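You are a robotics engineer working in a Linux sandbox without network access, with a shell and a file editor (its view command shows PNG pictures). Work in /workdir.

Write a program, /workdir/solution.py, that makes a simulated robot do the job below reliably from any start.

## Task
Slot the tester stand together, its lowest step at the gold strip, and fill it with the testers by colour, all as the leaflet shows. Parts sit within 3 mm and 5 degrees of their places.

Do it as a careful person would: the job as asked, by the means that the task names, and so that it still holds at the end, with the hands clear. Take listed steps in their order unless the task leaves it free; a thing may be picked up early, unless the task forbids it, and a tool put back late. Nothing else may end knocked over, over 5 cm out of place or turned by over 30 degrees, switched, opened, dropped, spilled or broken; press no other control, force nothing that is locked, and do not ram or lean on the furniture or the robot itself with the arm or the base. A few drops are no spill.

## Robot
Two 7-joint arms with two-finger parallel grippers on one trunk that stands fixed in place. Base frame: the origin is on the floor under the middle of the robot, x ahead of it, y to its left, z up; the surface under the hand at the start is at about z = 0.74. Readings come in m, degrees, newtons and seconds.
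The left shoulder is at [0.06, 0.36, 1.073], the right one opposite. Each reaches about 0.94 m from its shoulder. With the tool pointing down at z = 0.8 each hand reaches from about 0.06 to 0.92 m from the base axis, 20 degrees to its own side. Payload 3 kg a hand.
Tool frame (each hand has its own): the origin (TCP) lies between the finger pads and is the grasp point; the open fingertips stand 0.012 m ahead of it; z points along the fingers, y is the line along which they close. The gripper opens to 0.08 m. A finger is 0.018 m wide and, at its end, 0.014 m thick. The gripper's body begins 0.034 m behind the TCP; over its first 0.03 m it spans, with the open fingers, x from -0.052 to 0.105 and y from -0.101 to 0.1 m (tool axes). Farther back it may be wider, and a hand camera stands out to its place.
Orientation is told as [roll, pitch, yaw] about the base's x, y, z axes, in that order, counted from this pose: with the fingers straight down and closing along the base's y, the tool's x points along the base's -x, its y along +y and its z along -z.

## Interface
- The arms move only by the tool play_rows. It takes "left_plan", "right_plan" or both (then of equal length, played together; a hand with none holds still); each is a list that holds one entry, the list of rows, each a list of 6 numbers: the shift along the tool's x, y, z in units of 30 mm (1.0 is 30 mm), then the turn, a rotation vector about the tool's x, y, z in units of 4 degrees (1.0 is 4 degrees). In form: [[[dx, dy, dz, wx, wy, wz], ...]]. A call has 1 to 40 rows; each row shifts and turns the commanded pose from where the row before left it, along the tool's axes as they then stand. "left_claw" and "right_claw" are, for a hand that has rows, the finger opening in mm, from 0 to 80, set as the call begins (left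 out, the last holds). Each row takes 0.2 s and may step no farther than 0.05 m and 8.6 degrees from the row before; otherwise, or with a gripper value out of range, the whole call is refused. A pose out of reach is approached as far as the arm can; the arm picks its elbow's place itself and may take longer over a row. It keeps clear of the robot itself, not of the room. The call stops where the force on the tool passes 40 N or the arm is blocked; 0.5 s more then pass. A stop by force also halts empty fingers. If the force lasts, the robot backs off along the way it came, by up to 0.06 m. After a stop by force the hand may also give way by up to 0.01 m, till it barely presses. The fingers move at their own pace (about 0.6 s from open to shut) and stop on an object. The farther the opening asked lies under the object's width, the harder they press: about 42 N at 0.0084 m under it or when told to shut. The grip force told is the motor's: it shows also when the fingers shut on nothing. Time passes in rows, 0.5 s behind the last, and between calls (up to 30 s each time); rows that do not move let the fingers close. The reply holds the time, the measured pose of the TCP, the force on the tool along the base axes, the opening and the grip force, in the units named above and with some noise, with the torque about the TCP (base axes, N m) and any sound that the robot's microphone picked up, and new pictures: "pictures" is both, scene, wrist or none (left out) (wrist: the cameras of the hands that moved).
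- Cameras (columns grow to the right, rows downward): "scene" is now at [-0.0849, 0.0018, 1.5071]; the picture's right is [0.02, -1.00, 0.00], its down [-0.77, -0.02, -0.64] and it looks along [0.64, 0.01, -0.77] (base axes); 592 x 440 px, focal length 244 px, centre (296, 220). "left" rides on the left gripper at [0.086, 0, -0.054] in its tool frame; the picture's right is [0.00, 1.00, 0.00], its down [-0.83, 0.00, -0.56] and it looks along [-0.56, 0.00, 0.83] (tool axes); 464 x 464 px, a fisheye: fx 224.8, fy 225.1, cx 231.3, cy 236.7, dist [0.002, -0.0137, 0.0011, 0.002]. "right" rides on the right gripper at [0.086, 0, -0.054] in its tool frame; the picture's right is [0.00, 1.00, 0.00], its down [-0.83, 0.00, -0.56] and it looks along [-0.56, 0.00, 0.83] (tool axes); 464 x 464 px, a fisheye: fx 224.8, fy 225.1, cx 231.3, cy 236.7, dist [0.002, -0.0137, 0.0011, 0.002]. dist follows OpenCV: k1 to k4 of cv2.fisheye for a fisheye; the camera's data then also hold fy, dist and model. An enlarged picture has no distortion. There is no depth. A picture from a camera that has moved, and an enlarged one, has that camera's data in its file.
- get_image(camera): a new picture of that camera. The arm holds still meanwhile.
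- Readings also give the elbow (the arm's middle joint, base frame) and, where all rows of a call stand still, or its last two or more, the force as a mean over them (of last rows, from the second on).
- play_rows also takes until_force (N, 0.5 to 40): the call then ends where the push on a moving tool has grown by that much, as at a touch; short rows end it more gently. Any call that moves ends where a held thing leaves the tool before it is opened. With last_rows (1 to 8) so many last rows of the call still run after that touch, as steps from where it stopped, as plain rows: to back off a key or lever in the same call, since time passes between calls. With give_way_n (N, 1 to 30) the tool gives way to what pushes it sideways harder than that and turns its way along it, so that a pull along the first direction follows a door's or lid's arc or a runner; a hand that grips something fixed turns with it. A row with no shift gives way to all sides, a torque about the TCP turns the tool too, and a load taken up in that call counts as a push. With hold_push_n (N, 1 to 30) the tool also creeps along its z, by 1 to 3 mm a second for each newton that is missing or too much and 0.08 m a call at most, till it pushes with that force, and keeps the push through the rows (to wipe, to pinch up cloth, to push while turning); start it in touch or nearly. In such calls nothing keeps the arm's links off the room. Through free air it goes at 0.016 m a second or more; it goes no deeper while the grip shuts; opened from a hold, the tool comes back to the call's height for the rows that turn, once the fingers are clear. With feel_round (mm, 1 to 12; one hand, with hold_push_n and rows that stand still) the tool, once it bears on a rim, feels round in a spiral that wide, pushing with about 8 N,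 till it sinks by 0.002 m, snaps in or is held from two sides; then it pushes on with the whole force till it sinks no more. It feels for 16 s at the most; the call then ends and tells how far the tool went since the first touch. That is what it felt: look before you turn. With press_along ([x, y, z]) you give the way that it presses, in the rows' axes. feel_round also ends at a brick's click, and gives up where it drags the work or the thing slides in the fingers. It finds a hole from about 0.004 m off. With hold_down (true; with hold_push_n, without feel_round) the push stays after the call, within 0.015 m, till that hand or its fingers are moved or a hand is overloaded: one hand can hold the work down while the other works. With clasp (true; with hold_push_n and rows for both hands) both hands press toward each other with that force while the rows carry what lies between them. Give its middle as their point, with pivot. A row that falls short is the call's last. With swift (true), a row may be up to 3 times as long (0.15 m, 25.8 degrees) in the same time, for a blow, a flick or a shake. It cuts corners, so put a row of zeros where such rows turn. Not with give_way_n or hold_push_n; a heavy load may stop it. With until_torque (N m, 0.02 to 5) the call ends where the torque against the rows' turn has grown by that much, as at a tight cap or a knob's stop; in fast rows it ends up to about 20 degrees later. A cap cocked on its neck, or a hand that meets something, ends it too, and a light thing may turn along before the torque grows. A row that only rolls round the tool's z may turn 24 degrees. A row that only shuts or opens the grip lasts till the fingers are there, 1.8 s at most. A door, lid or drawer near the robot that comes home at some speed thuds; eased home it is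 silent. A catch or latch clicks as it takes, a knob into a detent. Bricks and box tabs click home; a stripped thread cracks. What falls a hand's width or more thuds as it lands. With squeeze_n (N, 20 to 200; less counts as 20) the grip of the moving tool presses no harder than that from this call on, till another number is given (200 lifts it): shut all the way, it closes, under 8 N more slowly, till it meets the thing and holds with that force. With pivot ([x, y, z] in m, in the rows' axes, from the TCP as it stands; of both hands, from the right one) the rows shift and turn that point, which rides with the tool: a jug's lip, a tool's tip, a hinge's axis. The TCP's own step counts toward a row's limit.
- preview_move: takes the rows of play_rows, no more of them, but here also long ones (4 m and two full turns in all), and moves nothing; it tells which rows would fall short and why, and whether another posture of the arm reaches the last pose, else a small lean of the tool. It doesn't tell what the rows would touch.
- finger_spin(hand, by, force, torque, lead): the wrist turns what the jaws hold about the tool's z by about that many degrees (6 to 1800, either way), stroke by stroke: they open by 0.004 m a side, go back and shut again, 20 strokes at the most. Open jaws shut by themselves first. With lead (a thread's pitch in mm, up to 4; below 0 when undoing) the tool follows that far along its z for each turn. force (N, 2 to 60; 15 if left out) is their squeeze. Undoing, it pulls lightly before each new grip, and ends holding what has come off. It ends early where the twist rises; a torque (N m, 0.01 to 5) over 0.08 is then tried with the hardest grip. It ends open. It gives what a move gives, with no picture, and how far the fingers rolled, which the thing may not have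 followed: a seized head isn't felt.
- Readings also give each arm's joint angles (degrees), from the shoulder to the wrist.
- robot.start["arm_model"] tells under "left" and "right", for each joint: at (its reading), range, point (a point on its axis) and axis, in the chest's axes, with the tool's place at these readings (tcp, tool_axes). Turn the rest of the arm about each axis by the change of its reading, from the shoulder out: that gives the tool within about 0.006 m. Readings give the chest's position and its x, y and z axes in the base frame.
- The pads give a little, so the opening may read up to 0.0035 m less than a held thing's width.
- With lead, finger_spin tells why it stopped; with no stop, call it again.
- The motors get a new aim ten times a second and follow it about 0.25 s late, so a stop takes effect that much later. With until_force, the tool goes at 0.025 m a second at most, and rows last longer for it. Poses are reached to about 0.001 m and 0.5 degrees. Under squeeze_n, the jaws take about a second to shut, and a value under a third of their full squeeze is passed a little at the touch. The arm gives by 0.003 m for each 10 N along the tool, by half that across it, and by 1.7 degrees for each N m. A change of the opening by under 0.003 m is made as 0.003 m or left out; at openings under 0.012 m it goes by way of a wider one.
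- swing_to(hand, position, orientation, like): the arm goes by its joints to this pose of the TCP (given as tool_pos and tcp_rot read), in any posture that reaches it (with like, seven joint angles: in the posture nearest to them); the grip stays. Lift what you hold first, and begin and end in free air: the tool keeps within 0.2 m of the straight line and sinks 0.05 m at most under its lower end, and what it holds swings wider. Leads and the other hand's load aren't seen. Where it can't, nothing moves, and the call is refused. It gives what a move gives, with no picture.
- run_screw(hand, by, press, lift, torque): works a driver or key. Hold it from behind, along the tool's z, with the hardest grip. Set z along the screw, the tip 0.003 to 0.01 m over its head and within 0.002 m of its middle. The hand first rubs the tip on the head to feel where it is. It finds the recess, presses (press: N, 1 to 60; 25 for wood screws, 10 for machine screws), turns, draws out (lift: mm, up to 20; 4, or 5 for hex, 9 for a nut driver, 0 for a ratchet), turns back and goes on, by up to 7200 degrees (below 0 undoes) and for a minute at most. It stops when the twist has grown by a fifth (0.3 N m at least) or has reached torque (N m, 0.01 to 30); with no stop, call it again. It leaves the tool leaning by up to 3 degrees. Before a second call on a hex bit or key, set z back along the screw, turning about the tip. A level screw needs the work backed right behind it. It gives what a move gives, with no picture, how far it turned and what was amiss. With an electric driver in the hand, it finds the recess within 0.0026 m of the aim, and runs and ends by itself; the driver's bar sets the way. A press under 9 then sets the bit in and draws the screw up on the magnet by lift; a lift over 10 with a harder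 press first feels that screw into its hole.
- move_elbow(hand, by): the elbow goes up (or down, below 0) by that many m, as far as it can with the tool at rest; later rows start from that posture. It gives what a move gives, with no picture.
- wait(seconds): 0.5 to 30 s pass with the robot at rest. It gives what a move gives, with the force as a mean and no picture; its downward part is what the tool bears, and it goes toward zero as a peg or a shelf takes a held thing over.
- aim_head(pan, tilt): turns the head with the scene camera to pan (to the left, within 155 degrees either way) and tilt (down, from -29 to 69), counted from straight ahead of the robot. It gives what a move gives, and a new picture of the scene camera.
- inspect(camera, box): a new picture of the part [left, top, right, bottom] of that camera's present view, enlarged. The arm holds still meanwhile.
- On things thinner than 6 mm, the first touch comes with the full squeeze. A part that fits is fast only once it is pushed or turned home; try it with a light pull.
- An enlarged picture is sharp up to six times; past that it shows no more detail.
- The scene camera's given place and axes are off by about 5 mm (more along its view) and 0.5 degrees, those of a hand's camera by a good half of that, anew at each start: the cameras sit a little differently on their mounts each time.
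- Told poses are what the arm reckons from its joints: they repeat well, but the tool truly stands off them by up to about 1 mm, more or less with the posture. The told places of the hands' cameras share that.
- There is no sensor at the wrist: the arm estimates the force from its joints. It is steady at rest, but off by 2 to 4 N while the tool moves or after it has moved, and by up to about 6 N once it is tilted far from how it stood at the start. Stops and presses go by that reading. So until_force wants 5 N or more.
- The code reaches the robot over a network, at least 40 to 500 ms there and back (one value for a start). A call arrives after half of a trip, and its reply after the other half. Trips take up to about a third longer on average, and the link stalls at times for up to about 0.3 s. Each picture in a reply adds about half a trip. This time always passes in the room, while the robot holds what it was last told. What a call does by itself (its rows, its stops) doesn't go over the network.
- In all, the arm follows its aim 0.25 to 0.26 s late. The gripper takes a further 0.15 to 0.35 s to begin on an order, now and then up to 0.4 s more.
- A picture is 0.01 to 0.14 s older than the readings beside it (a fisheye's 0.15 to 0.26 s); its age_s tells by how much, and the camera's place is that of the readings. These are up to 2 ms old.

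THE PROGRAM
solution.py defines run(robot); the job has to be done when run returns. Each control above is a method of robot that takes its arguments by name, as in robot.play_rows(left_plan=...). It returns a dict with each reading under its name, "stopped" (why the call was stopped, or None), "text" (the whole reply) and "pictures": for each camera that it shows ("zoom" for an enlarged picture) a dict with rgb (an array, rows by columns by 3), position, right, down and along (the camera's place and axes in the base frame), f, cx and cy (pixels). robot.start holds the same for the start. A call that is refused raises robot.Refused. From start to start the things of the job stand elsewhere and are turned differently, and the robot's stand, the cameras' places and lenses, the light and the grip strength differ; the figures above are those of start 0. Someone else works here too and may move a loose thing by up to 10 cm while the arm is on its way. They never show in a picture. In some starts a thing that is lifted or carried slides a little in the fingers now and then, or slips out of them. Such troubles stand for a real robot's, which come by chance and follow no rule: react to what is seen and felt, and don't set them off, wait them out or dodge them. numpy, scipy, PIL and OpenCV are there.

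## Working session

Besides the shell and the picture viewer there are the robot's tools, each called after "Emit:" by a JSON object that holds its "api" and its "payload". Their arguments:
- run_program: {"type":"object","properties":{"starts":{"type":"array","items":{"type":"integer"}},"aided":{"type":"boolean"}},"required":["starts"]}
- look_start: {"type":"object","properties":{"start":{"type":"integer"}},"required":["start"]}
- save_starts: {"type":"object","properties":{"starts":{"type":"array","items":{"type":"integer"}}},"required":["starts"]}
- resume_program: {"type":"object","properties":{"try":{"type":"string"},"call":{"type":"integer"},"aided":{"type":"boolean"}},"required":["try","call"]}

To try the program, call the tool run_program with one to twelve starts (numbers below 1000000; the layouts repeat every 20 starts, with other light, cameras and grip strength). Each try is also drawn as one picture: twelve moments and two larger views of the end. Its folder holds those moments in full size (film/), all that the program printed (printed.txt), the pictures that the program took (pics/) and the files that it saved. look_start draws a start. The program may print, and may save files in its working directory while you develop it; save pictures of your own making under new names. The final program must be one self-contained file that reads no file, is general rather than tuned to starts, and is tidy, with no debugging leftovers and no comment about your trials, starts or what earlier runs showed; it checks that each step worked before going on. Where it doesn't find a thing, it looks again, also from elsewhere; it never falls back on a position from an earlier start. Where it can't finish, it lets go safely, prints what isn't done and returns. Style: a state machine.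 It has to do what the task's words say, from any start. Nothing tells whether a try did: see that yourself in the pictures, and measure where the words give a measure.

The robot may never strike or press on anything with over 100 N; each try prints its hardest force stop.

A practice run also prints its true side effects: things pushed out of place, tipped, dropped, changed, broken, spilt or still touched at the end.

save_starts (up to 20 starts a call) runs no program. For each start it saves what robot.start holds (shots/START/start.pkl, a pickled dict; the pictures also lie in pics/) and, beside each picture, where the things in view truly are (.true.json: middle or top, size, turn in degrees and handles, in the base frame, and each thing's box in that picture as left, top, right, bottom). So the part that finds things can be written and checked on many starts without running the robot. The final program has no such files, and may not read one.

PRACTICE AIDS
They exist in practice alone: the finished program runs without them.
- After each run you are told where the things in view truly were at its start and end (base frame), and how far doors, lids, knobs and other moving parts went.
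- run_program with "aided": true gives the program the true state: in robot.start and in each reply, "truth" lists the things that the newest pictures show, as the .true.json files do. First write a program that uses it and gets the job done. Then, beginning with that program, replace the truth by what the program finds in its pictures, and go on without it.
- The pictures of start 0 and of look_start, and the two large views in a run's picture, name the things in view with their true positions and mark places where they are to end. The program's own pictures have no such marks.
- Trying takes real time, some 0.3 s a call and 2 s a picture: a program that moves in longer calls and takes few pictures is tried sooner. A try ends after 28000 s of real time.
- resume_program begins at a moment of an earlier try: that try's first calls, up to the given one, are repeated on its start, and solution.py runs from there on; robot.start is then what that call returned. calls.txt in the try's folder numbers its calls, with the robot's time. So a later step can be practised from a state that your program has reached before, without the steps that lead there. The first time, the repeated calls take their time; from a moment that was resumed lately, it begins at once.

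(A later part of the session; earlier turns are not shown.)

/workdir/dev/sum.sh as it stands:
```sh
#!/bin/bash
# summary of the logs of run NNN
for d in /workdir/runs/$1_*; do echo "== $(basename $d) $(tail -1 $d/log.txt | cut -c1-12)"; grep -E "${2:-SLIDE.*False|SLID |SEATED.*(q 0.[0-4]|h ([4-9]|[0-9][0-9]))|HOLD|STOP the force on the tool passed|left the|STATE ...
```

Emit:
{"api": "run_program", "payload": {"starts": [155,157,142,143,144,145,147,148,141,152,158,166]}}

```text
start 155: the program ran to its end; ended at 803 s after 396 calls; force stops 0; side effects: none; picture: runs/030_start155/film.png
truly, at the start (base frame, m): stand plinth middle [0.504, -0.08, 0.753], turned 2.0 degrees; stepped cheek middle [0.505, -0.282, 0.82], turned -17.0 degrees; stepped cheek middle [0.49, -0.329, 0.82], turned -17.0 degrees; cross brace middle [0.476, -0.377, 0.766], turned -17.0 degrees; header sign middle [0.461, -0.425, 0.801], turned -17.0 degrees; tester pot middle [0.253, -0.436, 0.76], turned -91.0 degrees; tester pot middle [0.346, 0.42, 0.76], turned -59.0 degrees; tester pot middle [0.309, -0.031, 0.76], turned -87.0 degrees; pot shelf middle [0.468, 0.262, 0.746], turned 0.0 degrees; tester dropper middle [0.242, 0.158, 0.784], turned -177.0 degrees; tester dropper middle [0.234, -0.135, 0.784], turned 7.0 degrees; tester dropper middle [0.315, 0.054, 0.784], turned 140.0 degrees; tester dropper middle [0.481, 0.084, 0.784], turned -7.0 degrees; bottle shelf middle [0.485, 0.17, 0.746], turned 0.0 degrees; tester spray middle [0.311, -0.147, 0.784], turned 138.0 degrees; tester spray middle [0.242, -0.274, 0.784], turned -106.0 degrees
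truly, at the end (base frame, m): stand plinth middle [0.504, -0.08, 0.753], turned 2.0 degrees; stepped cheek middle [0.397, -0.079, 0.826], turned 92.0 degrees; stepped cheek middle [0.612, -0.071, 0.826], turned 92.0 degrees; cross brace middle [0.504, -0.07, 0.797], turned -178.0 degrees; header sign middle [0.501, 0.012, 0.92], turned -178.0 degrees; tester pot middle [0.253, -0.436, 0.76], turned -91.0 degrees; tester pot middle [0.506, -0.148, 0.81], turned -42.0 degrees; tester pot middle [0.571, -0.146, 0.81], turned -14.0 degrees; pot shelf middle [0.507, -0.148, 0.792], turned 2.0 degrees; tester dropper middle [0.431, -0.094, 0.866], turned 170.0 degrees; tester dropper middle [0.481, -0.092, 0.866], turned -98.0 degrees; tester dropper middle [0.53, -0.09, 0.866], turned -131.0 degrees; tester dropper middle [0.58, -0.089, 0.866], turned -143.0 degrees; bottle shelf middle [0.503, -0.033, 0.856], turned 2.0 degrees; tester spray middle [0.428, -0.035, 0.898], turned 49.0 degrees; tester spray middle [0.478, -0.034, 0.898], turned 133.0 degrees
Not done: white pot

start 157: the program ran to its end; ended at 690 s after 405 calls; force stops 0; side effects: none; picture: runs/030_start157/film.png
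truly, at the start (base frame, m): stand plinth middle [0.503, -0.039, 0.753], turned -94.0 degrees; stepped cheek middle [0.602, -0.226, 0.82], turned -1.0 degrees; stepped cheek middle [0.601, -0.276, 0.82], turned -1.0 degrees; cross brace middle [0.6, -0.326, 0.766], turned -1.0 degrees; header sign middle [0.6, -0.376, 0.801], turned -1.0 degrees; tester pot middle [0.328, -0.224, 0.76], turned 41.0 degrees; tester pot middle [0.268, 0.221, 0.76], turned 18.0 degrees; tester pot middle [0.354, -0.375, 0.76], turned -47.0 degrees; pot shelf middle [0.471, 0.265, 0.746], turned 3.0 degrees; tester dropper middle [0.29, 0.123, 0.784], turned 20.0 degrees; tester dropper middle [0.387, -0.3, 0.784], turned 150.0 degrees; tester dropper middle [0.295, 0.35, 0.784], turned -6.0 degrees; tester dropper middle [0.258, -0.144, 0.784], turned 39.0 degrees; bottle shelf middle [0.471, 0.184, 0.746], turned 0.0 degrees; tester spray middle [0.291, -0.043, 0.784], turned -90.0 degrees; tester spray middle [0.341, -0.445, 0.784], turned -4.0 degrees
truly, at the end (base frame, m): stand plinth middle [0.503, -0.039, 0.753], turned -94.0 degrees; stepped cheek middle [0.516, 0.069, 0.826], turned -4.0 degrees; stepped cheek middle [0.499, -0.147, 0.826], turned -4.0 degrees; cross brace middle [0.513, -0.04, 0.797], turned 86.0 degrees; header sign middle [0.594, -0.046, 0.92], turned 86.0 degrees; tester pot middle [0.441, 0.03, 0.81], turned 51.0 degrees; tester pot middle [0.436, -0.034, 0.81], turned -49.0 degrees; tester pot middle [0.43, -0.098, 0.81], turned 170.0 degrees; pot shelf middle [0.435, -0.034, 0.792], turned -94.0 degrees; tester dropper middle [0.497, 0.037, 0.866], turned -14.0 degrees; tester dropper middle [0.493, -0.013, 0.866], turned -37.0 degrees; tester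 dropper middle [0.49, -0.063, 0.866], turned 154.0 degrees; tester dropper middle [0.486, -0.112, 0.866], turned 67.0 degrees; bottle shelf middle [0.55, -0.043, 0.856], turned 85.0 degrees; tester spray middle [0.557, 0.032, 0.898], turned 100.0 degrees; tester spray middle [0.552, -0.018, 0.898], turned -146.0 degrees
The stand is built and filled.

start 142: the program ran to its end; ended at 716 s after 412 calls; force stops 0; side effects: none; picture: runs/030_start142/film.png
truly, at the start (base frame, m): stand plinth middle [0.591, 0.016, 0.753], turned -101.0 degrees; stepped cheek middle [0.59, -0.181, 0.82], turned 2.0 degrees; stepped cheek middle [0.592, -0.231, 0.82], turned 2.0 degrees; cross brace middle [0.594, -0.281, 0.766], turned 2.0 degrees; header sign middle [0.596, -0.331, 0.801], turned 2.0 degrees; tester pot middle [0.433, -0.407, 0.76], turned -12.0 degrees; tester pot middle [0.34, 0.242, 0.76], turned -74.0 degrees; tester pot middle [0.373, -0.21, 0.76], turned 105.0 degrees; pot shelf middle [0.589, 0.322, 0.746], turned -1.0 degrees; tester dropper middle [0.413, 0.209, 0.784], turned -92.0 degrees; tester dropper middle [0.642, -0.395, 0.784], turned -61.0 degrees; tester dropper middle [0.346, -0.117, 0.784], turned 28.0 degrees; tester dropper middle [0.413, -0.121, 0.784], turned 5.0 degrees; bottle shelf middle [0.589, 0.222, 0.746], turned 2.0 degrees; tester spray middle [0.41, -0.046, 0.784], turned -177.0 degrees; tester spray middle [0.513, -0.436, 0.784], turned -116.0 degrees
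truly, at the end (base frame, m): stand plinth middle [0.591, 0.016, 0.753], turned -101.0 degrees; stepped cheek middle [0.618, 0.121, 0.826], turned -11.0 degrees; stepped cheek middle [0.575, -0.091, 0.826], turned -11.0 degrees; cross brace middle [0.601, 0.014, 0.797], turned 79.0 degrees; header sign middle [0.681, -0.002, 0.92], turned 79.0 degrees; tester pot middle [0.538, 0.092, 0.81], turned -173.0 degrees; tester pot middle [0.525, 0.029, 0.81], turned -89.0 degrees; tester pot middle [0.512, -0.034, 0.81], turned -104.0 degrees; pot shelf middle [0.525, 0.029, 0.792], turned 79.0 degrees; tester dropper middle [0.595, 0.091, 0.866], turned 91.0 degrees; tester dropper middle [0.586, 0.042, 0.866], turned -135.0 degrees; tester dropper middle [0.576, -0.007, 0.866], turned 104.0 degrees; tester dropper middle [0.566, -0.056, 0.866], turned 5.0 degrees; bottle shelf middle [0.638, 0.006, 0.856], turned 78.0 degrees; tester spray middle [0.654, 0.08, 0.898], turned -98.0 degrees; tester spray middle [0.643, 0.03, 0.898], turned 170.0 degrees
The stand is built and filled.

start 143: the program ran to its end; ended at 671 s after 388 calls; force stops 0; side effects: none; picture: runs/030_start143/film.png
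truly, at the start (base frame, m): stand plinth middle [0.606, 0.054, 0.753], turned 82.0 degrees; stepped cheek middle [0.585, -0.135, 0.82], turned 0.0 degrees; stepped cheek middle [0.585, -0.185, 0.82], turned 0.0 degrees; cross brace middle [0.585, -0.235, 0.766], turned 0.0 degrees; header sign middle [0.585, -0.285, 0.801], turned 0.0 degrees; tester pot middle [0.366, -0.243, 0.76], turned 164.0 degrees; tester pot middle [0.414, 0.079, 0.76], turned 178.0 degrees; tester pot middle [0.397, -0.157, 0.76], turned -120.0 degrees; pot shelf middle [0.578, 0.356, 0.746], turned -2.0 degrees; tester dropper middle [0.402, 0.309, 0.784], turned -134.0 degrees; tester dropper middle [0.412, -0.337, 0.784], turned -33.0 degrees; tester dropper middle [0.361, -0.091, 0.784], turned -93.0 degrees; tester dropper middle [0.431, -0.042, 0.784], turned 69.0 degrees; bottle shelf middle [0.566, 0.257, 0.746], turned -4.0 degrees; tester spray middle [0.409, 0.016, 0.784], turned 133.0 degrees; tester spray middle [0.624, -0.36, 0.784], turned -44.0 degrees
truly, at the end (base frame, m): stand plinth middle [0.607, 0.054, 0.753], turned 83.0 degrees; stepped cheek middle [0.588, -0.053, 0.826], turned 173.0 degrees; stepped cheek middle [0.616, 0.162, 0.826], turned 173.0 degrees; cross brace middle [0.598, 0.055, 0.797], turned -97.0 degrees; header sign middle [0.516, 0.066, 0.92], turned -98.0 degrees; tester pot middle [0.667, -0.018, 0.81], turned 157.0 degrees; tester pot middle [0.675, 0.046, 0.81], turned -12.0 degrees; tester pot middle [0.682, 0.11, 0.81], turned -115.0 degrees; pot shelf middle [0.675, 0.046, 0.792], turned -97.0 degrees; tester dropper middle [0.608, -0.023, 0.866], turned -141.0 degrees; tester dropper middle [0.615, 0.027, 0.866], turned -26.0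 degrees; tester dropper middle [0.621, 0.077, 0.866], turned -179.0 degrees; tester dropper middle [0.628, 0.126, 0.866], turned -77.0 degrees; bottle shelf middle [0.618, 0.053, 0.824], turned -97.0 degrees; tester spray middle [0.55, -0.014, 0.898], turned -71.0 degrees; tester spray middle [0.558, 0.035, 0.898], turned -24.0 degrees
The stand is built and filled.

start 144: the program ran to its end; ended at 772 s after 435 calls; force stops 0; side effects: none; picture: runs/030_start144/film.png
truly, at the start (base frame, m): stand plinth middle [0.592, -0.071, 0.753], turned -86.0 degrees; stepped cheek middle [0.632, -0.265, 0.82], turned -1.0 degrees; stepped cheek middle [0.631, -0.315, 0.82], turned -1.0 degrees; cross brace middle [0.63, -0.365, 0.766], turned -1.0 degrees; header sign middle [0.628, -0.415, 0.801], turned -1.0 degrees; tester pot middle [0.422, -0.031, 0.76], turned 132.0 degrees; tester pot middle [0.355, 0.161, 0.76], turned -76.0 degrees; tester pot middle [0.347, -0.376, 0.76], turned 179.0 degrees; pot shelf middle [0.604, 0.214, 0.746], turned 0.0 degrees; tester dropper middle [0.401, 0.284, 0.784], turned -179.0 degrees; tester dropper middle [0.407, -0.422, 0.784], turned -167.0 degrees; tester dropper middle [0.33, -0.268, 0.784], turned 80.0 degrees; tester dropper middle [0.373, 0.098, 0.784], turned -157.0 degrees; bottle shelf middle [0.567, 0.128, 0.746], turned -2.0 degrees; tester spray middle [0.424, -0.296, 0.784], turned 43.0 degrees; tester spray middle [0.353, -0.158, 0.784], turned 22.0 degrees
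truly, at the end (base frame, m): stand plinth middle [0.592, -0.071, 0.753], turned -86.0 degrees; stepped cheek middle [0.59, 0.037, 0.826], turned 4.0 degrees; stepped cheek middle [0.605, -0.179, 0.826], turned 4.0 degrees; cross brace middle [0.603, -0.071, 0.797], turned 94.0 degrees; header sign middle [0.685, -0.065, 0.92], turned 94.0 degrees; tester pot middle [0.521, -0.011, 0.81], turned 138.0 degrees; tester pot middle [0.526, -0.075, 0.81], turned -76.0 degrees; tester pot middle [0.53, -0.139, 0.81], turned 45.0 degrees; pot shelf middle [0.525, -0.075, 0.792], turned -86.0 degrees; tester dropper middle [0.577, 0.004, 0.866], turned -10.0 degrees; tester dropper middle [0.58, -0.047, 0.866], turned 58.0 degrees; tester dropper middle [0.584, -0.097, 0.866], turned -129.0 degrees; tester dropper middle [0.587, -0.147, 0.866], turned -157.0 degrees; bottle shelf middle [0.583, -0.072, 0.824], turned -86.0 degrees; tester spray middle [0.636, 0.007, 0.898], turned -118.0 degrees; tester spray middle [0.639, -0.043, 0.898], turned -172.0 degrees
The stand is built and filled.

start 145: the program ran to its end; ended at 862 s after 435 calls; force stops 0; side effects: none; picture: runs/030_start145/film.png
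truly, at the start (base frame, m): stand plinth middle [0.597, 0.009, 0.753], turned -97.0 degrees; stepped cheek middle [0.617, -0.207, 0.82], turned 3.0 degrees; stepped cheek middle [0.619, -0.257, 0.82], turned 3.0 degrees; cross brace middle [0.621, -0.307, 0.766], turned 3.0 degrees; header sign middle [0.624, -0.357, 0.801], turned 3.0 degrees; tester pot middle [0.418, -0.169, 0.76], turned 30.0 degrees; tester pot middle [0.471, 0.387, 0.76], turned -69.0 degrees; tester pot middle [0.43, -0.333, 0.76], turned 40.0 degrees; pot shelf middle [0.58, 0.306, 0.746], turned -1.0 degrees; tester dropper middle [0.375, 0.309, 0.784], turned 77.0 degrees; tester dropper middle [0.374, -0.233, 0.784], turned 12.0 degrees; tester dropper middle [0.379, 0.141, 0.784], turned 161.0 degrees; tester dropper middle [0.405, -0.053, 0.784], turned -148.0 degrees; bottle shelf middle [0.586, 0.216, 0.746], turned -6.0 degrees; tester spray middle [0.329, 0.001, 0.784], turned -26.0 degrees; tester spray middle [0.328, -0.108, 0.784], turned 114.0 degrees
truly, at the end (base frame, m): stand plinth middle [0.597, 0.009, 0.753], turned -97.0 degrees; stepped cheek middle [0.615, 0.116, 0.826], turned -7.0 degrees; stepped cheek middle [0.59, -0.099, 0.826], turned -7.0 degrees; cross brace middle [0.607, 0.008, 0.797], turned 84.0 degrees; header sign middle [0.689, -0.002, 0.92], turned 83.0 degrees; tester pot middle [0.537, 0.081, 0.81], turned 43.0 degrees; tester pot middle [0.53, 0.017, 0.81], turned 55.0 degrees; tester pot middle [0.446, -0.275, 0.76], turned -15.0 degrees; pot shelf middle [0.53, 0.017, 0.792], turned 83.0 degrees; tester dropper middle [0.595, 0.085, 0.866], turned -80.0 degrees; tester dropper middle [0.589, 0.035, 0.866], turned -162.0 degrees; tester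 dropper middle [0.584, -0.014, 0.866], turned 154.0 degrees; tester dropper middle [0.578, -0.064, 0.866], turned -69.0 degrees; bottle shelf middle [0.645, 0.003, 0.856], turned 83.0 degrees; tester spray middle [0.654, 0.078, 0.898], turned 147.0 degrees; tester spray middle [0.649, 0.027, 0.898], turned -151.0 degrees
Not done: green pot

start 147: the program ran to its end; ended at 808 s after 469 calls; force stops 0; side effects: none; picture: runs/030_start147/film.png
truly, at the start (base frame, m): stand plinth middle [0.738, 0.064, 0.753], turned -105.0 degrees; stepped cheek middle [0.807, -0.163, 0.82], turned -4.0 degrees; stepped cheek middle [0.803, -0.213, 0.82], turned -4.0 degrees; cross brace middle [0.8, -0.262, 0.766], turned -4.0 degrees; header sign middle [0.796, -0.312, 0.801], turned -4.0 degrees; tester pot middle [0.512, -0.166, 0.76], turned -174.0 degrees; tester pot middle [0.62, 0.466, 0.76], turned 97.0 degrees; tester pot middle [0.597, -0.199, 0.76], turned 18.0 degrees; pot shelf middle [0.695, 0.359, 0.746], turned 3.0 degrees; tester dropper middle [0.515, 0.023, 0.784], turned 33.0 degrees; tester dropper middle [0.479, -0.316, 0.784], turned -100.0 degrees; tester dropper middle [0.5, 0.399, 0.784], turned -58.0 degrees; tester dropper middle [0.499, -0.058, 0.784], turned 74.0 degrees; bottle shelf middle [0.719, 0.279, 0.746], turned -2.0 degrees; tester spray middle [0.481, 0.275, 0.784], turned 23.0 degrees; tester spray middle [0.496, 0.189, 0.784], turned 140.0 degrees
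truly, at the end (base frame, m): stand plinth middle [0.684, 0.045, 0.753], turned -104.0 degrees; stepped cheek middle [0.716, 0.148, 0.826], turned -14.0 degrees; stepped cheek middle [0.663, -0.061, 0.826], turned -14.0 degrees; cross brace middle [0.694, 0.042, 0.797], turned 76.0 degrees; header sign middle [0.773, 0.022, 0.92], turned 76.0 degrees; tester pot middle [0.633, 0.124, 0.81], turned -142.0 degrees; tester pot middle [0.618, 0.062, 0.81], turned 110.0 degrees; tester pot middle [0.602, 0.0, 0.81], turned -63.0 degrees; pot shelf middle [0.618, 0.062, 0.792], turned 76.0 degrees; tester dropper middle [0.693, 0.121, 0.866], turned 99.0 degrees; tester dropper middle [0.681, 0.073, 0.866], turned 136.0 degrees; tester dropper middle [0.668, 0.024, 0.866], turned 30.0 degrees; tester dropper middle [0.656, -0.025, 0.866], turned 73.0 degrees; bottle shelf middle [0.731, 0.033, 0.856], turned 76.0 degrees; tester spray middle [0.75, 0.107, 0.898], turned 128.0 degrees; tester spray middle [0.738, 0.058, 0.898], turned -118.0 degrees
The stand is built and filled.

start 148: the program ran to its end; ended at 748 s after 426 calls; force stops 0; side effects: none; picture: runs/030_start148/film.png
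truly, at the start (base frame, m): stand plinth middle [0.613, -0.032, 0.753], turned -84.0 degrees; stepped cheek middle [0.596, -0.229, 0.82], turned -1.0 degrees; stepped cheek middle [0.595, -0.279, 0.82], turned -1.0 degrees; cross brace middle [0.594, -0.329, 0.766], turned -1.0 degrees; header sign middle [0.593, -0.379, 0.801], turned -1.0 degrees; tester pot middle [0.419, -0.149, 0.76], turned 37.0 degrees; tester pot middle [0.405, 0.095, 0.76], turned -83.0 degrees; tester pot middle [0.348, -0.245, 0.76], turned 59.0 degrees; pot shelf middle [0.551, 0.276, 0.746], turned 0.0 degrees; tester dropper middle [0.401, 0.212, 0.784], turned 150.0 degrees; tester dropper middle [0.765, -0.443, 0.784], turned 167.0 degrees; tester dropper middle [0.367, 0.348, 0.784], turned 18.0 degrees; tester dropper middle [0.36, -0.02, 0.784], turned 141.0 degrees; bottle shelf middle [0.586, 0.175, 0.746], turned -3.0 degrees; tester spray middle [0.333, 0.112, 0.784], turned -16.0 degrees; tester spray middle [0.464, -0.501, 0.784], turned -48.0 degrees
truly, at the end (base frame, m): stand plinth middle [0.613, -0.032, 0.753], turned -84.0 degrees; stepped cheek middle [0.608, 0.076, 0.826], turned 6.0 degrees; stepped cheek middle [0.629, -0.139, 0.826], turned 6.0 degrees; cross brace middle [0.623, -0.031, 0.797], turned 96.0 degrees; header sign middle [0.705, -0.023, 0.92], turned 96.0 degrees; tester pot middle [0.54, 0.026, 0.81], turned -108.0 degrees; tester pot middle [0.547, -0.039, 0.81], turned -81.0 degrees; tester pot middle [0.552, -0.102, 0.81], turned -149.0 degrees; pot shelf middle [0.546, -0.038, 0.792], turned -84.0 degrees; tester dropper middle [0.595, 0.043, 0.866], turned -24.0 degrees; tester dropper middle [0.6, -0.008, 0.866], turned 110.0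 degrees; tester dropper middle [0.606, -0.058, 0.866], turned -174.0 degrees; tester dropper middle [0.61, -0.108, 0.866], turned 23.0 degrees; bottle shelf middle [0.661, -0.027, 0.856], turned 96.0 degrees; tester spray middle [0.654, 0.048, 0.898], turned -130.0 degrees; tester spray middle [0.659, -0.003, 0.898], turned -121.0 degrees
The stand is built and filled.

start 141: the program ran to its end; ended at 766 s after 451 calls; force stops 0; side effects: none; picture: runs/030_start141/film.png
truly, at the start (base frame, m): stand plinth middle [0.722, 0.112, 0.753], turned -92.0 degrees; stepped cheek middle [0.706, -0.13, 0.82], turned 16.0 degrees; stepped cheek middle [0.719, -0.178, 0.82], turned 16.0 degrees; cross brace middle [0.733, -0.226, 0.766], turned 16.0 degrees; header sign middle [0.747, -0.274, 0.801], turned 16.0 degrees; tester pot middle [0.528, 0.037, 0.76], turned -57.0 degrees; tester pot middle [0.433, 0.261, 0.76], turned 125.0 degrees; tester pot middle [0.461, -0.334, 0.76], turned -69.0 degrees; pot shelf middle [0.695, 0.416, 0.746], turned 1.0 degrees; tester dropper middle [0.779, 0.581, 0.784], turned -26.0 degrees; tester dropper middle [0.5, -0.138, 0.784], turned -74.0 degrees; tester dropper middle [0.473, -0.027, 0.784], turned -34.0 degrees; tester dropper middle [0.423, 0.359, 0.784], turned 79.0 degrees; bottle shelf middle [0.691, 0.312, 0.746], turned 2.0 degrees; tester spray middle [0.614, 0.581, 0.784], turned 174.0 degrees; tester spray middle [0.441, -0.208, 0.784], turned -9.0 degrees
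truly, at the end (base frame, m): stand plinth middle [0.663, 0.114, 0.753], turned -91.0 degrees; stepped cheek middle [0.671, 0.222, 0.826], turned -1.0 degrees; stepped cheek middle [0.666, 0.006, 0.826], turned -1.0 degrees; cross brace middle [0.674, 0.114, 0.797], turned 89.0 degrees; header sign middle [0.756, 0.112, 0.92], turned 89.0 degrees; tester pot middle [0.598, 0.179, 0.81], turned -43.0 degrees; tester pot middle [0.596, 0.115, 0.81], turned -59.0 degrees; tester pot middle [0.595, 0.051, 0.81], turned 151.0 degrees; pot shelf middle [0.596, 0.115, 0.792], turned 89.0 degrees; tester dropper middle [0.654, 0.189, 0.866], turned -42.0 degrees; tester dropper middle [0.653, 0.14, 0.866], turned -48.0 degrees; tester dropper middle [0.652, 0.089, 0.866], turned -24.0 degrees; tester dropper middle [0.651, 0.038, 0.866], turned -90.0 degrees; bottle shelf middle [0.712, 0.113, 0.856], turned 89.0 degrees; tester spray middle [0.713, 0.188, 0.898], turned -111.0 degrees; tester spray middle [0.713, 0.137, 0.898], turned -133.0 degrees
The stand is built and filled.

start 152: the program ran to its end; ended at 671 s after 406 calls; force stops 0; side effects: none; picture: runs/030_start152/film.png
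truly, at the start (base frame, m): stand plinth middle [0.711, -0.055, 0.753], turned -94.0 degrees; stepped cheek middle [0.73, -0.243, 0.82], turned -2.0 degrees; stepped cheek middle [0.728, -0.293, 0.82], turned -2.0 degrees; cross brace middle [0.726, -0.343, 0.766], turned -2.0 degrees; header sign middle [0.724, -0.393, 0.801], turned -2.0 degrees; tester pot middle [0.524, -0.293, 0.76], turned 112.0 degrees; tester pot middle [0.514, 0.035, 0.76], turned 54.0 degrees; tester pot middle [0.684, -0.507, 0.76], turned -111.0 degrees; pot shelf middle [0.685, 0.255, 0.746], turned 0.0 degrees; tester dropper middle [0.5, 0.396, 0.784], turned -51.0 degrees; tester dropper middle [0.437, -0.289, 0.784], turned 110.0 degrees; tester dropper middle [0.463, 0.254, 0.784], turned -34.0 degrees; tester dropper middle [0.514, -0.08, 0.784], turned 135.0 degrees; bottle shelf middle [0.642, 0.162, 0.746], turned -10.0 degrees; tester spray middle [0.47, 0.142, 0.784], turned 156.0 degrees; tester spray middle [0.433, -0.36, 0.784], turned 166.0 degrees
truly, at the end (base frame, m): stand plinth middle [0.711, -0.055, 0.753], turned -93.0 degrees; stepped cheek middle [0.723, 0.053, 0.826], turned -3.0 degrees; stepped cheek middle [0.71, -0.163, 0.826], turned -3.0 degrees; cross brace middle [0.721, -0.056, 0.797], turned 87.0 degrees; header sign middle [0.803, -0.06, 0.92], turned 87.0 degrees; tester pot middle [0.648, 0.013, 0.81], turned 19.0 degrees; tester pot middle [0.644, -0.051, 0.81], turned 64.0 degrees; tester pot middle [0.641, -0.114, 0.81], turned -116.0 degrees; pot shelf middle [0.644, -0.051, 0.792], turned 87.0 degrees; tester dropper middle [0.705, 0.02, 0.866], turned 51.0 degrees; tester dropper middle [0.703, -0.03, 0.866], turned -46.0 degrees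; tester dropper middle [0.7, -0.079, 0.866], turned 110.0 degrees; tester dropper middle [0.697, -0.13, 0.866], turned 69.0 degrees; bottle shelf middle [0.759, -0.057, 0.856], turned 87.0 degrees; tester spray middle [0.764, 0.018, 0.898], turned -87.0 degrees; tester spray middle [0.761, -0.033, 0.898], turned 10.0 degrees
The stand is built and filled.

start 158: the program ran to its end; ended at 208 s after 119 calls; force stops 9, the hardest at 46 N; side effects: none; picture: runs/030_start158/film.png
truly, at the start (base frame, m): stand plinth middle [0.611, 0.053, 0.753], turned -91.0 degrees; stepped cheek middle [0.599, -0.161, 0.82], turned 5.0 degrees; stepped cheek middle [0.603, -0.211, 0.82], turned 5.0 degrees; cross brace middle [0.607, -0.261, 0.766], turned 5.0 degrees; header sign middle [0.611, -0.31, 0.801], turned 5.0 degrees; tester pot middle [0.379, -0.019, 0.76], turned -38.0 degrees; tester pot middle [0.425, 0.202, 0.76], turned -33.0 degrees; tester pot middle [0.393, -0.205, 0.76], turned -125.0 degrees; pot shelf middle [0.603, 0.349, 0.746], turned 2.0 degrees; tester dropper middle [0.359, 0.268, 0.784], turned 36.0 degrees; tester dropper middle [0.458, -0.38, 0.784], turned 132.0 degrees; tester dropper middle [0.425, 0.341, 0.784], turned 88.0 degrees; tester dropper middle [0.374, -0.113, 0.784], turned 41.0 degrees; bottle shelf middle [0.613, 0.259, 0.746], turned 0.0 degrees; tester spray middle [0.441, 0.28, 0.784], turned 103.0 degrees; tester spray middle [0.37, 0.127, 0.784], turned 140.0 degrees
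truly, at the end (base frame, m): stand plinth middle [0.611, 0.053, 0.753], turned -91.0 degrees; stepped cheek middle [0.618, 0.161, 0.826], turned -1.0 degrees; stepped cheek middle [0.615, -0.055, 0.826], turned -1.0 degrees; cross brace middle [0.619, -0.303, 0.766], turned -12.0 degrees; header sign middle [0.601, -0.354, 0.808], turned -12.0 degrees; tester pot middle [0.379, -0.019, 0.76], turned -38.0 degrees; tester pot middle [0.425, 0.202, 0.76], turned -33.0 degrees; tester pot middle [0.393, -0.205, 0.76], turned -125.0 degrees; pot shelf middle [0.603, 0.349, 0.746], turned 2.0 degrees; tester dropper middle [0.359, 0.268, 0.784], turned 36.0 degrees; tester dropper middle [0.458, -0.38, 0.784], turned 132.0 degrees; tester dropper middle [0.425, 0.341, 0.784], turned 88.0 degrees; tester dropper middle [0.374, -0.113, 0.784], turned 41.0 degrees; bottle shelf middle [0.613, 0.259, 0.746], turned 0.0 degrees; tester spray middle [0.441, 0.28, 0.784], turned 103.0 degrees; tester spray middle [0.37, 0.127, 0.784], turned 140.0 degrees
Not done: cross brace, pot shelf, middle shelf, top shelf, header sign, pink spray, purple spray, teal spray, black spray, brown dropper, red dropper, orange dropper, blue dropper, white pot, yellow pot, green pot

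start 166: the program ran to its end; ended at 853 s after 443 calls; force stops 1, the hardest at 40 N; side effects: none; picture: runs/030_start166/film.png
truly, at the start (base frame, m): stand plinth middle [0.676, -0.07, 0.753], turned -176.0 degrees; stepped cheek middle [0.596, -0.249, 0.82], turned 5.0 degrees; stepped cheek middle [0.601, -0.299, 0.82], turned 5.0 degrees; cross brace middle [0.605, -0.349, 0.766], turned 5.0 degrees; header sign middle [0.609, -0.399, 0.801], turned 5.0 degrees; tester pot middle [0.314, -0.109, 0.76], turned -36.0 degrees; tester pot middle [0.423, 0.025, 0.76], turned -53.0 degrees; tester pot middle [0.343, -0.305, 0.76], turned 130.0 degrees; pot shelf middle [0.504, 0.468, 0.746], turned 178.0 degrees; tester dropper middle [0.353, 0.165, 0.784], turned 56.0 degrees; tester dropper middle [0.549, -0.478, 0.784], turned -56.0 degrees; tester dropper middle [0.367, 0.335, 0.784], turned 57.0 degrees; tester dropper middle [0.385, -0.162, 0.784], turned 161.0 degrees; bottle shelf middle [0.532, 0.187, 0.746], turned 13.0 degrees; tester spray middle [0.566, 0.097, 0.784], turned 72.0 degrees; tester spray middle [0.391, -0.048, 0.784], turned -102.0 degrees
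truly, at the end (base frame, m): stand plinth middle [0.671, -0.037, 0.753], turned -174.0 degrees; stepped cheek middle [0.78, -0.031, 0.826], turned -84.0 degrees; stepped cheek middle [0.565, -0.054, 0.826], turned -84.0 degrees; cross brace middle [0.673, -0.048, 0.797], turned -174.0 degrees; header sign middle [0.682, -0.129, 0.92], turned 6.0 degrees; tester pot middle [0.728, 0.036, 0.81], turned -15.0 degrees; tester pot middle [0.664, 0.03, 0.81], turned -5.0 degrees; tester pot middle [0.601, 0.023, 0.81], turned 133.0 degrees; pot shelf middle [0.665, 0.03, 0.792], turned -174.0 degrees; tester dropper middle [0.745, -0.02, 0.866], turned 168.0 degrees; tester dropper middle [0.695, -0.025, 0.866], turned 156.0 degrees; tester dropper middle [0.646, -0.03, 0.866], turned 154.0 degrees; tester dropper middle [0.596, -0.036, 0.866], turned 167.0 degrees; bottle shelf middle [0.67, -0.028, 0.824], turned 6.0 degrees; tester spray middle [0.751, -0.078, 0.898], turned 64.0 degrees; tester spray middle [0.701, -0.083, 0.898], turned -83.0 degrees
The stand is built and filled.
```

```bash
cd /workdir && ls runs | tail -15 && dev/sum.sh 030 | head -120
```

```text
027_start135
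028_start135
029_start135
030_start141
030_start142
030_start143
030_start144
030_start145
030_start147
030_start148
030_start152
030_start155
030_start157
030_start158
030_start166
== 030_start141 766.3 #451 S
 41.6 #19 STATE set_aside white pot
 41.6 #19 STATE take white pot left turn 285 grip [0] seating False
 79.8 #34 STATE draw_plinth
176.9 #103 STATE take header sign right turn 0 grip [0] seating False
234.5 #140    SLID cross brace [-0.8  0.   0.3  0.  -0.   0. ]
257.7 #156    SLID header sign [2.9 0.  0.1 0.  0.1 0. ]
331.9 #198    SLIDE middle shelf l False end-home [0.5 0.3 7.2] miss 8.4 fails 0
334.5 #200 STATE failed middle shelf
557.4 #332    SLID brown dropper [-1.   0.  -0.6  0.   0.1  0. ]
== 030_start142 716.1 #412 S
118.5 #72 STATE take header sign right turn 0 grip [0] seating False
329.5 #202    SLID header sign [-0.3  0.  -3.   0.   1.   0. ]
== 030_start143 671.3 #388 S
 41.6 #19    find top shelf False   
 52.6 #21    find top shelf False   
143.5 #76 STATE take header sign right turn 180 grip [0] seating False
== 030_start144 772.1 #435 S
 44.9 #20    find black spray False   
 55.0 #22    find black spray False   
 64.7 #25    find black spray False   
 73.7 #28    find black spray False   
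154.9 #83 STATE take header sign right turn 0 grip [0] seating False
476.1 #272    find black spray False   near
476.1 #272 STATE failed black spray
476.1 #272 STATE search
480.0 #276    find black spray False   
485.6 #278    find black spray False   
494.5 #281    find black spray False   
503.6 #284    find black spray False   
517.4 #289    find black spray False   near
517.4 #289 STATE failed black spray
517.4 #289 STATE search
695.3 #388    SLID white pot [1.3 0.  2.7 0.  0.2 0. ]
== 030_start145 861.0 #435 S
133.8 #71 STATE take header sign right turn 0 grip [0] seating False
259.0 #137 STATE failed pot shelf
261.8 #139 STATE failed pot shelf
716.5 #368     play_ r 4  [ 418.  -170.3  967.8] [  0.  -20.  164.9] F [ 0.4  0.2 -0.4] gap 0.0 STOP the held thing left the tool 
716.5 #368 STATE recover
716.5 #368 STATE failed white pot
716.5 #368 STATE search
813.8 #416     play_ r 3  [ 428.5 -333.6  924.9] [ -0.3 -19.9 164.9] F [1.3 0.  0. ] gap 29.4 STOP the held thing left the tool heard: thud
813.8 #416 STATE recover
813.8 #416 STATE failed green pot
821.3 #418    HOLD False green pot
821.3 #418 STATE failed green pot
821.3 #418 STATE search
838.7 #426 STATE failed green pot
838.7 #426 STATE set_aside green pot
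838.7 #426 STATE set_aside green pot
838.7 #426 STATE set_aside green pot
838.7 #426 STATE set_aside green pot
838.7 #426 STATE set_aside green pot
838.7 #426 STATE set_aside green pot
838.7 #426 STATE set_aside green pot
838.7 #426 STATE set_aside green pot
838.7 #426 STATE set_aside green pot
== 030_start147 807.9 #469 S
 46.0 #21 STATE set_aside black spray
 46.0 #21 STATE take black spray right turn 165 grip [0] seating False
 79.3 #34 STATE draw_plinth
184.2 #105 STATE take header sign right turn 0 grip [0] seating False
385.3 #227    SLID header sign [-0.3  0.  -3.1  0.   0.3  0. ]
480.2 #285    SLID teal spray [ 9.1  0.  25.9  0.  -0.   0. ]
547.3 #322    SLID brown dropper [ 6.1  0.  18.3  0.   0.6  0. ]
551.4 #325    SLID brown dropper [-0.4  0.   0.6  0.   0.2  0. ]
669.5 #391 STATE failed white pot
673.0 #393 STATE failed white pot
689.2 #401     play_ l 3  [ 474.  -106.7  795.9] [  0.1 -20.1 -90.1] F [ 4.7 -1.8  0.2] gap 29.1 STOP the held thing left the tool 
689.2 #401 STATE recover
689.2 #401 STATE failed white pot
694.6 #404    HOLD False white pot
694.6 #404 STATE failed white pot
694.6 #404 STATE search
== 030_start148 747.7 #426 S
 45.1 #20    find black spray False   
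124.7 #73 STATE take header sign right turn 0 grip [0] seating False
193.4 #115    SLIDE cross brace r False end-home [ 0.2 -0.1 17.3] miss 17.4 fails 0
196.7 #117 STATE failed cross brace
312.1 #186    find yellow pot False   near
== 030_start152 670.6 #406 S
 44.3 #21    find black spray False   
119.2 #74 STATE take header sign right turn 0 grip [0] seating False
== 030_start155 802.2 #396 S
143.7 #71 STATE take header sign right turn 180 grip [0] seating False
276.4 #140    SLID header sign [ 0.1  0.  -4.5  0.   0.5  0. ]
407.1 #207    find black spray False   near
517.1 #261    find black spray False   near
517.1 #261 STATE failed black spray
517.1 #261 STATE search
707.8 #354 STATE set_aside white pot
707.8 #354 STATE set_aside white pot
707.8 #354 STATE set_aside white pot
707.8 #354 STATE set_aside white pot
707.8 #354 STATE set_aside white pot
707.8 #354 STATE set_aside white pot
707.8 #354 STATE set_aside white pot
707.8 #354 STATE set_aside white pot
707.8 #354 STATE set_aside white pot
707.8 #354 STATE set_aside white pot
707.8 #354 STATE set_aside white pot
707.8 #354 STATE set_aside white pot
== 030_start157 689.9 #405 S
114.3 #71 STATE take header sign right turn 0 grip [0] seating False
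170.8 #106    SEATED left cheek q 0.44 h 1.1
541.9 #319    REFUSED swing_to it found no way there; nothing moved
574.8 #338    SLID blue dropper [10.2  0.  21.8  0.   0.3  0. ]
== 030_start158 208.2 #119 S
114.3 #71 STATE take header sign right turn 0 grip [0] seating False
127.2 #79     play_ r 2  [ 556.2 -314.6  924.9] [  0.  -20.1   4.3] F [-0.7 -0.1 -0.1] gap 0.0 STOP the held thing left the tool 
127.2 #79 STATE recover
127.2 #79 STATE failed cross brace
131.9 #82     play_ r 3  [ 556.7 -263.2  831.6] [-0.3  0.   4.3] F [-0.3  2.5  3.9] gap 24.0 STOP the force on the tool passed its limit at 40 N (the readings are from af
131.9 #82 STATE recover
131.9 #82 STATE failed cross brace
136.1 #85     play_ r 3  [ 557.8 -264.2  832.9] [-0.3 10.   4.4] F [-1.1  0.5  3.1] gap 24.0 STOP the force on the tool passed its limit at 40 N (the readings are from af
136.1 #85 STATE recover
136.1 #85 STATE failed cross brace
140.0 #88     play_ r 3  [ 557.1 -264.6  831.7] [-0.5  0.1  4.8] F [-1.   1.   5.9] gap 24.0 STOP the force on the tool passed its limit at 40 N (the readings are from af
```

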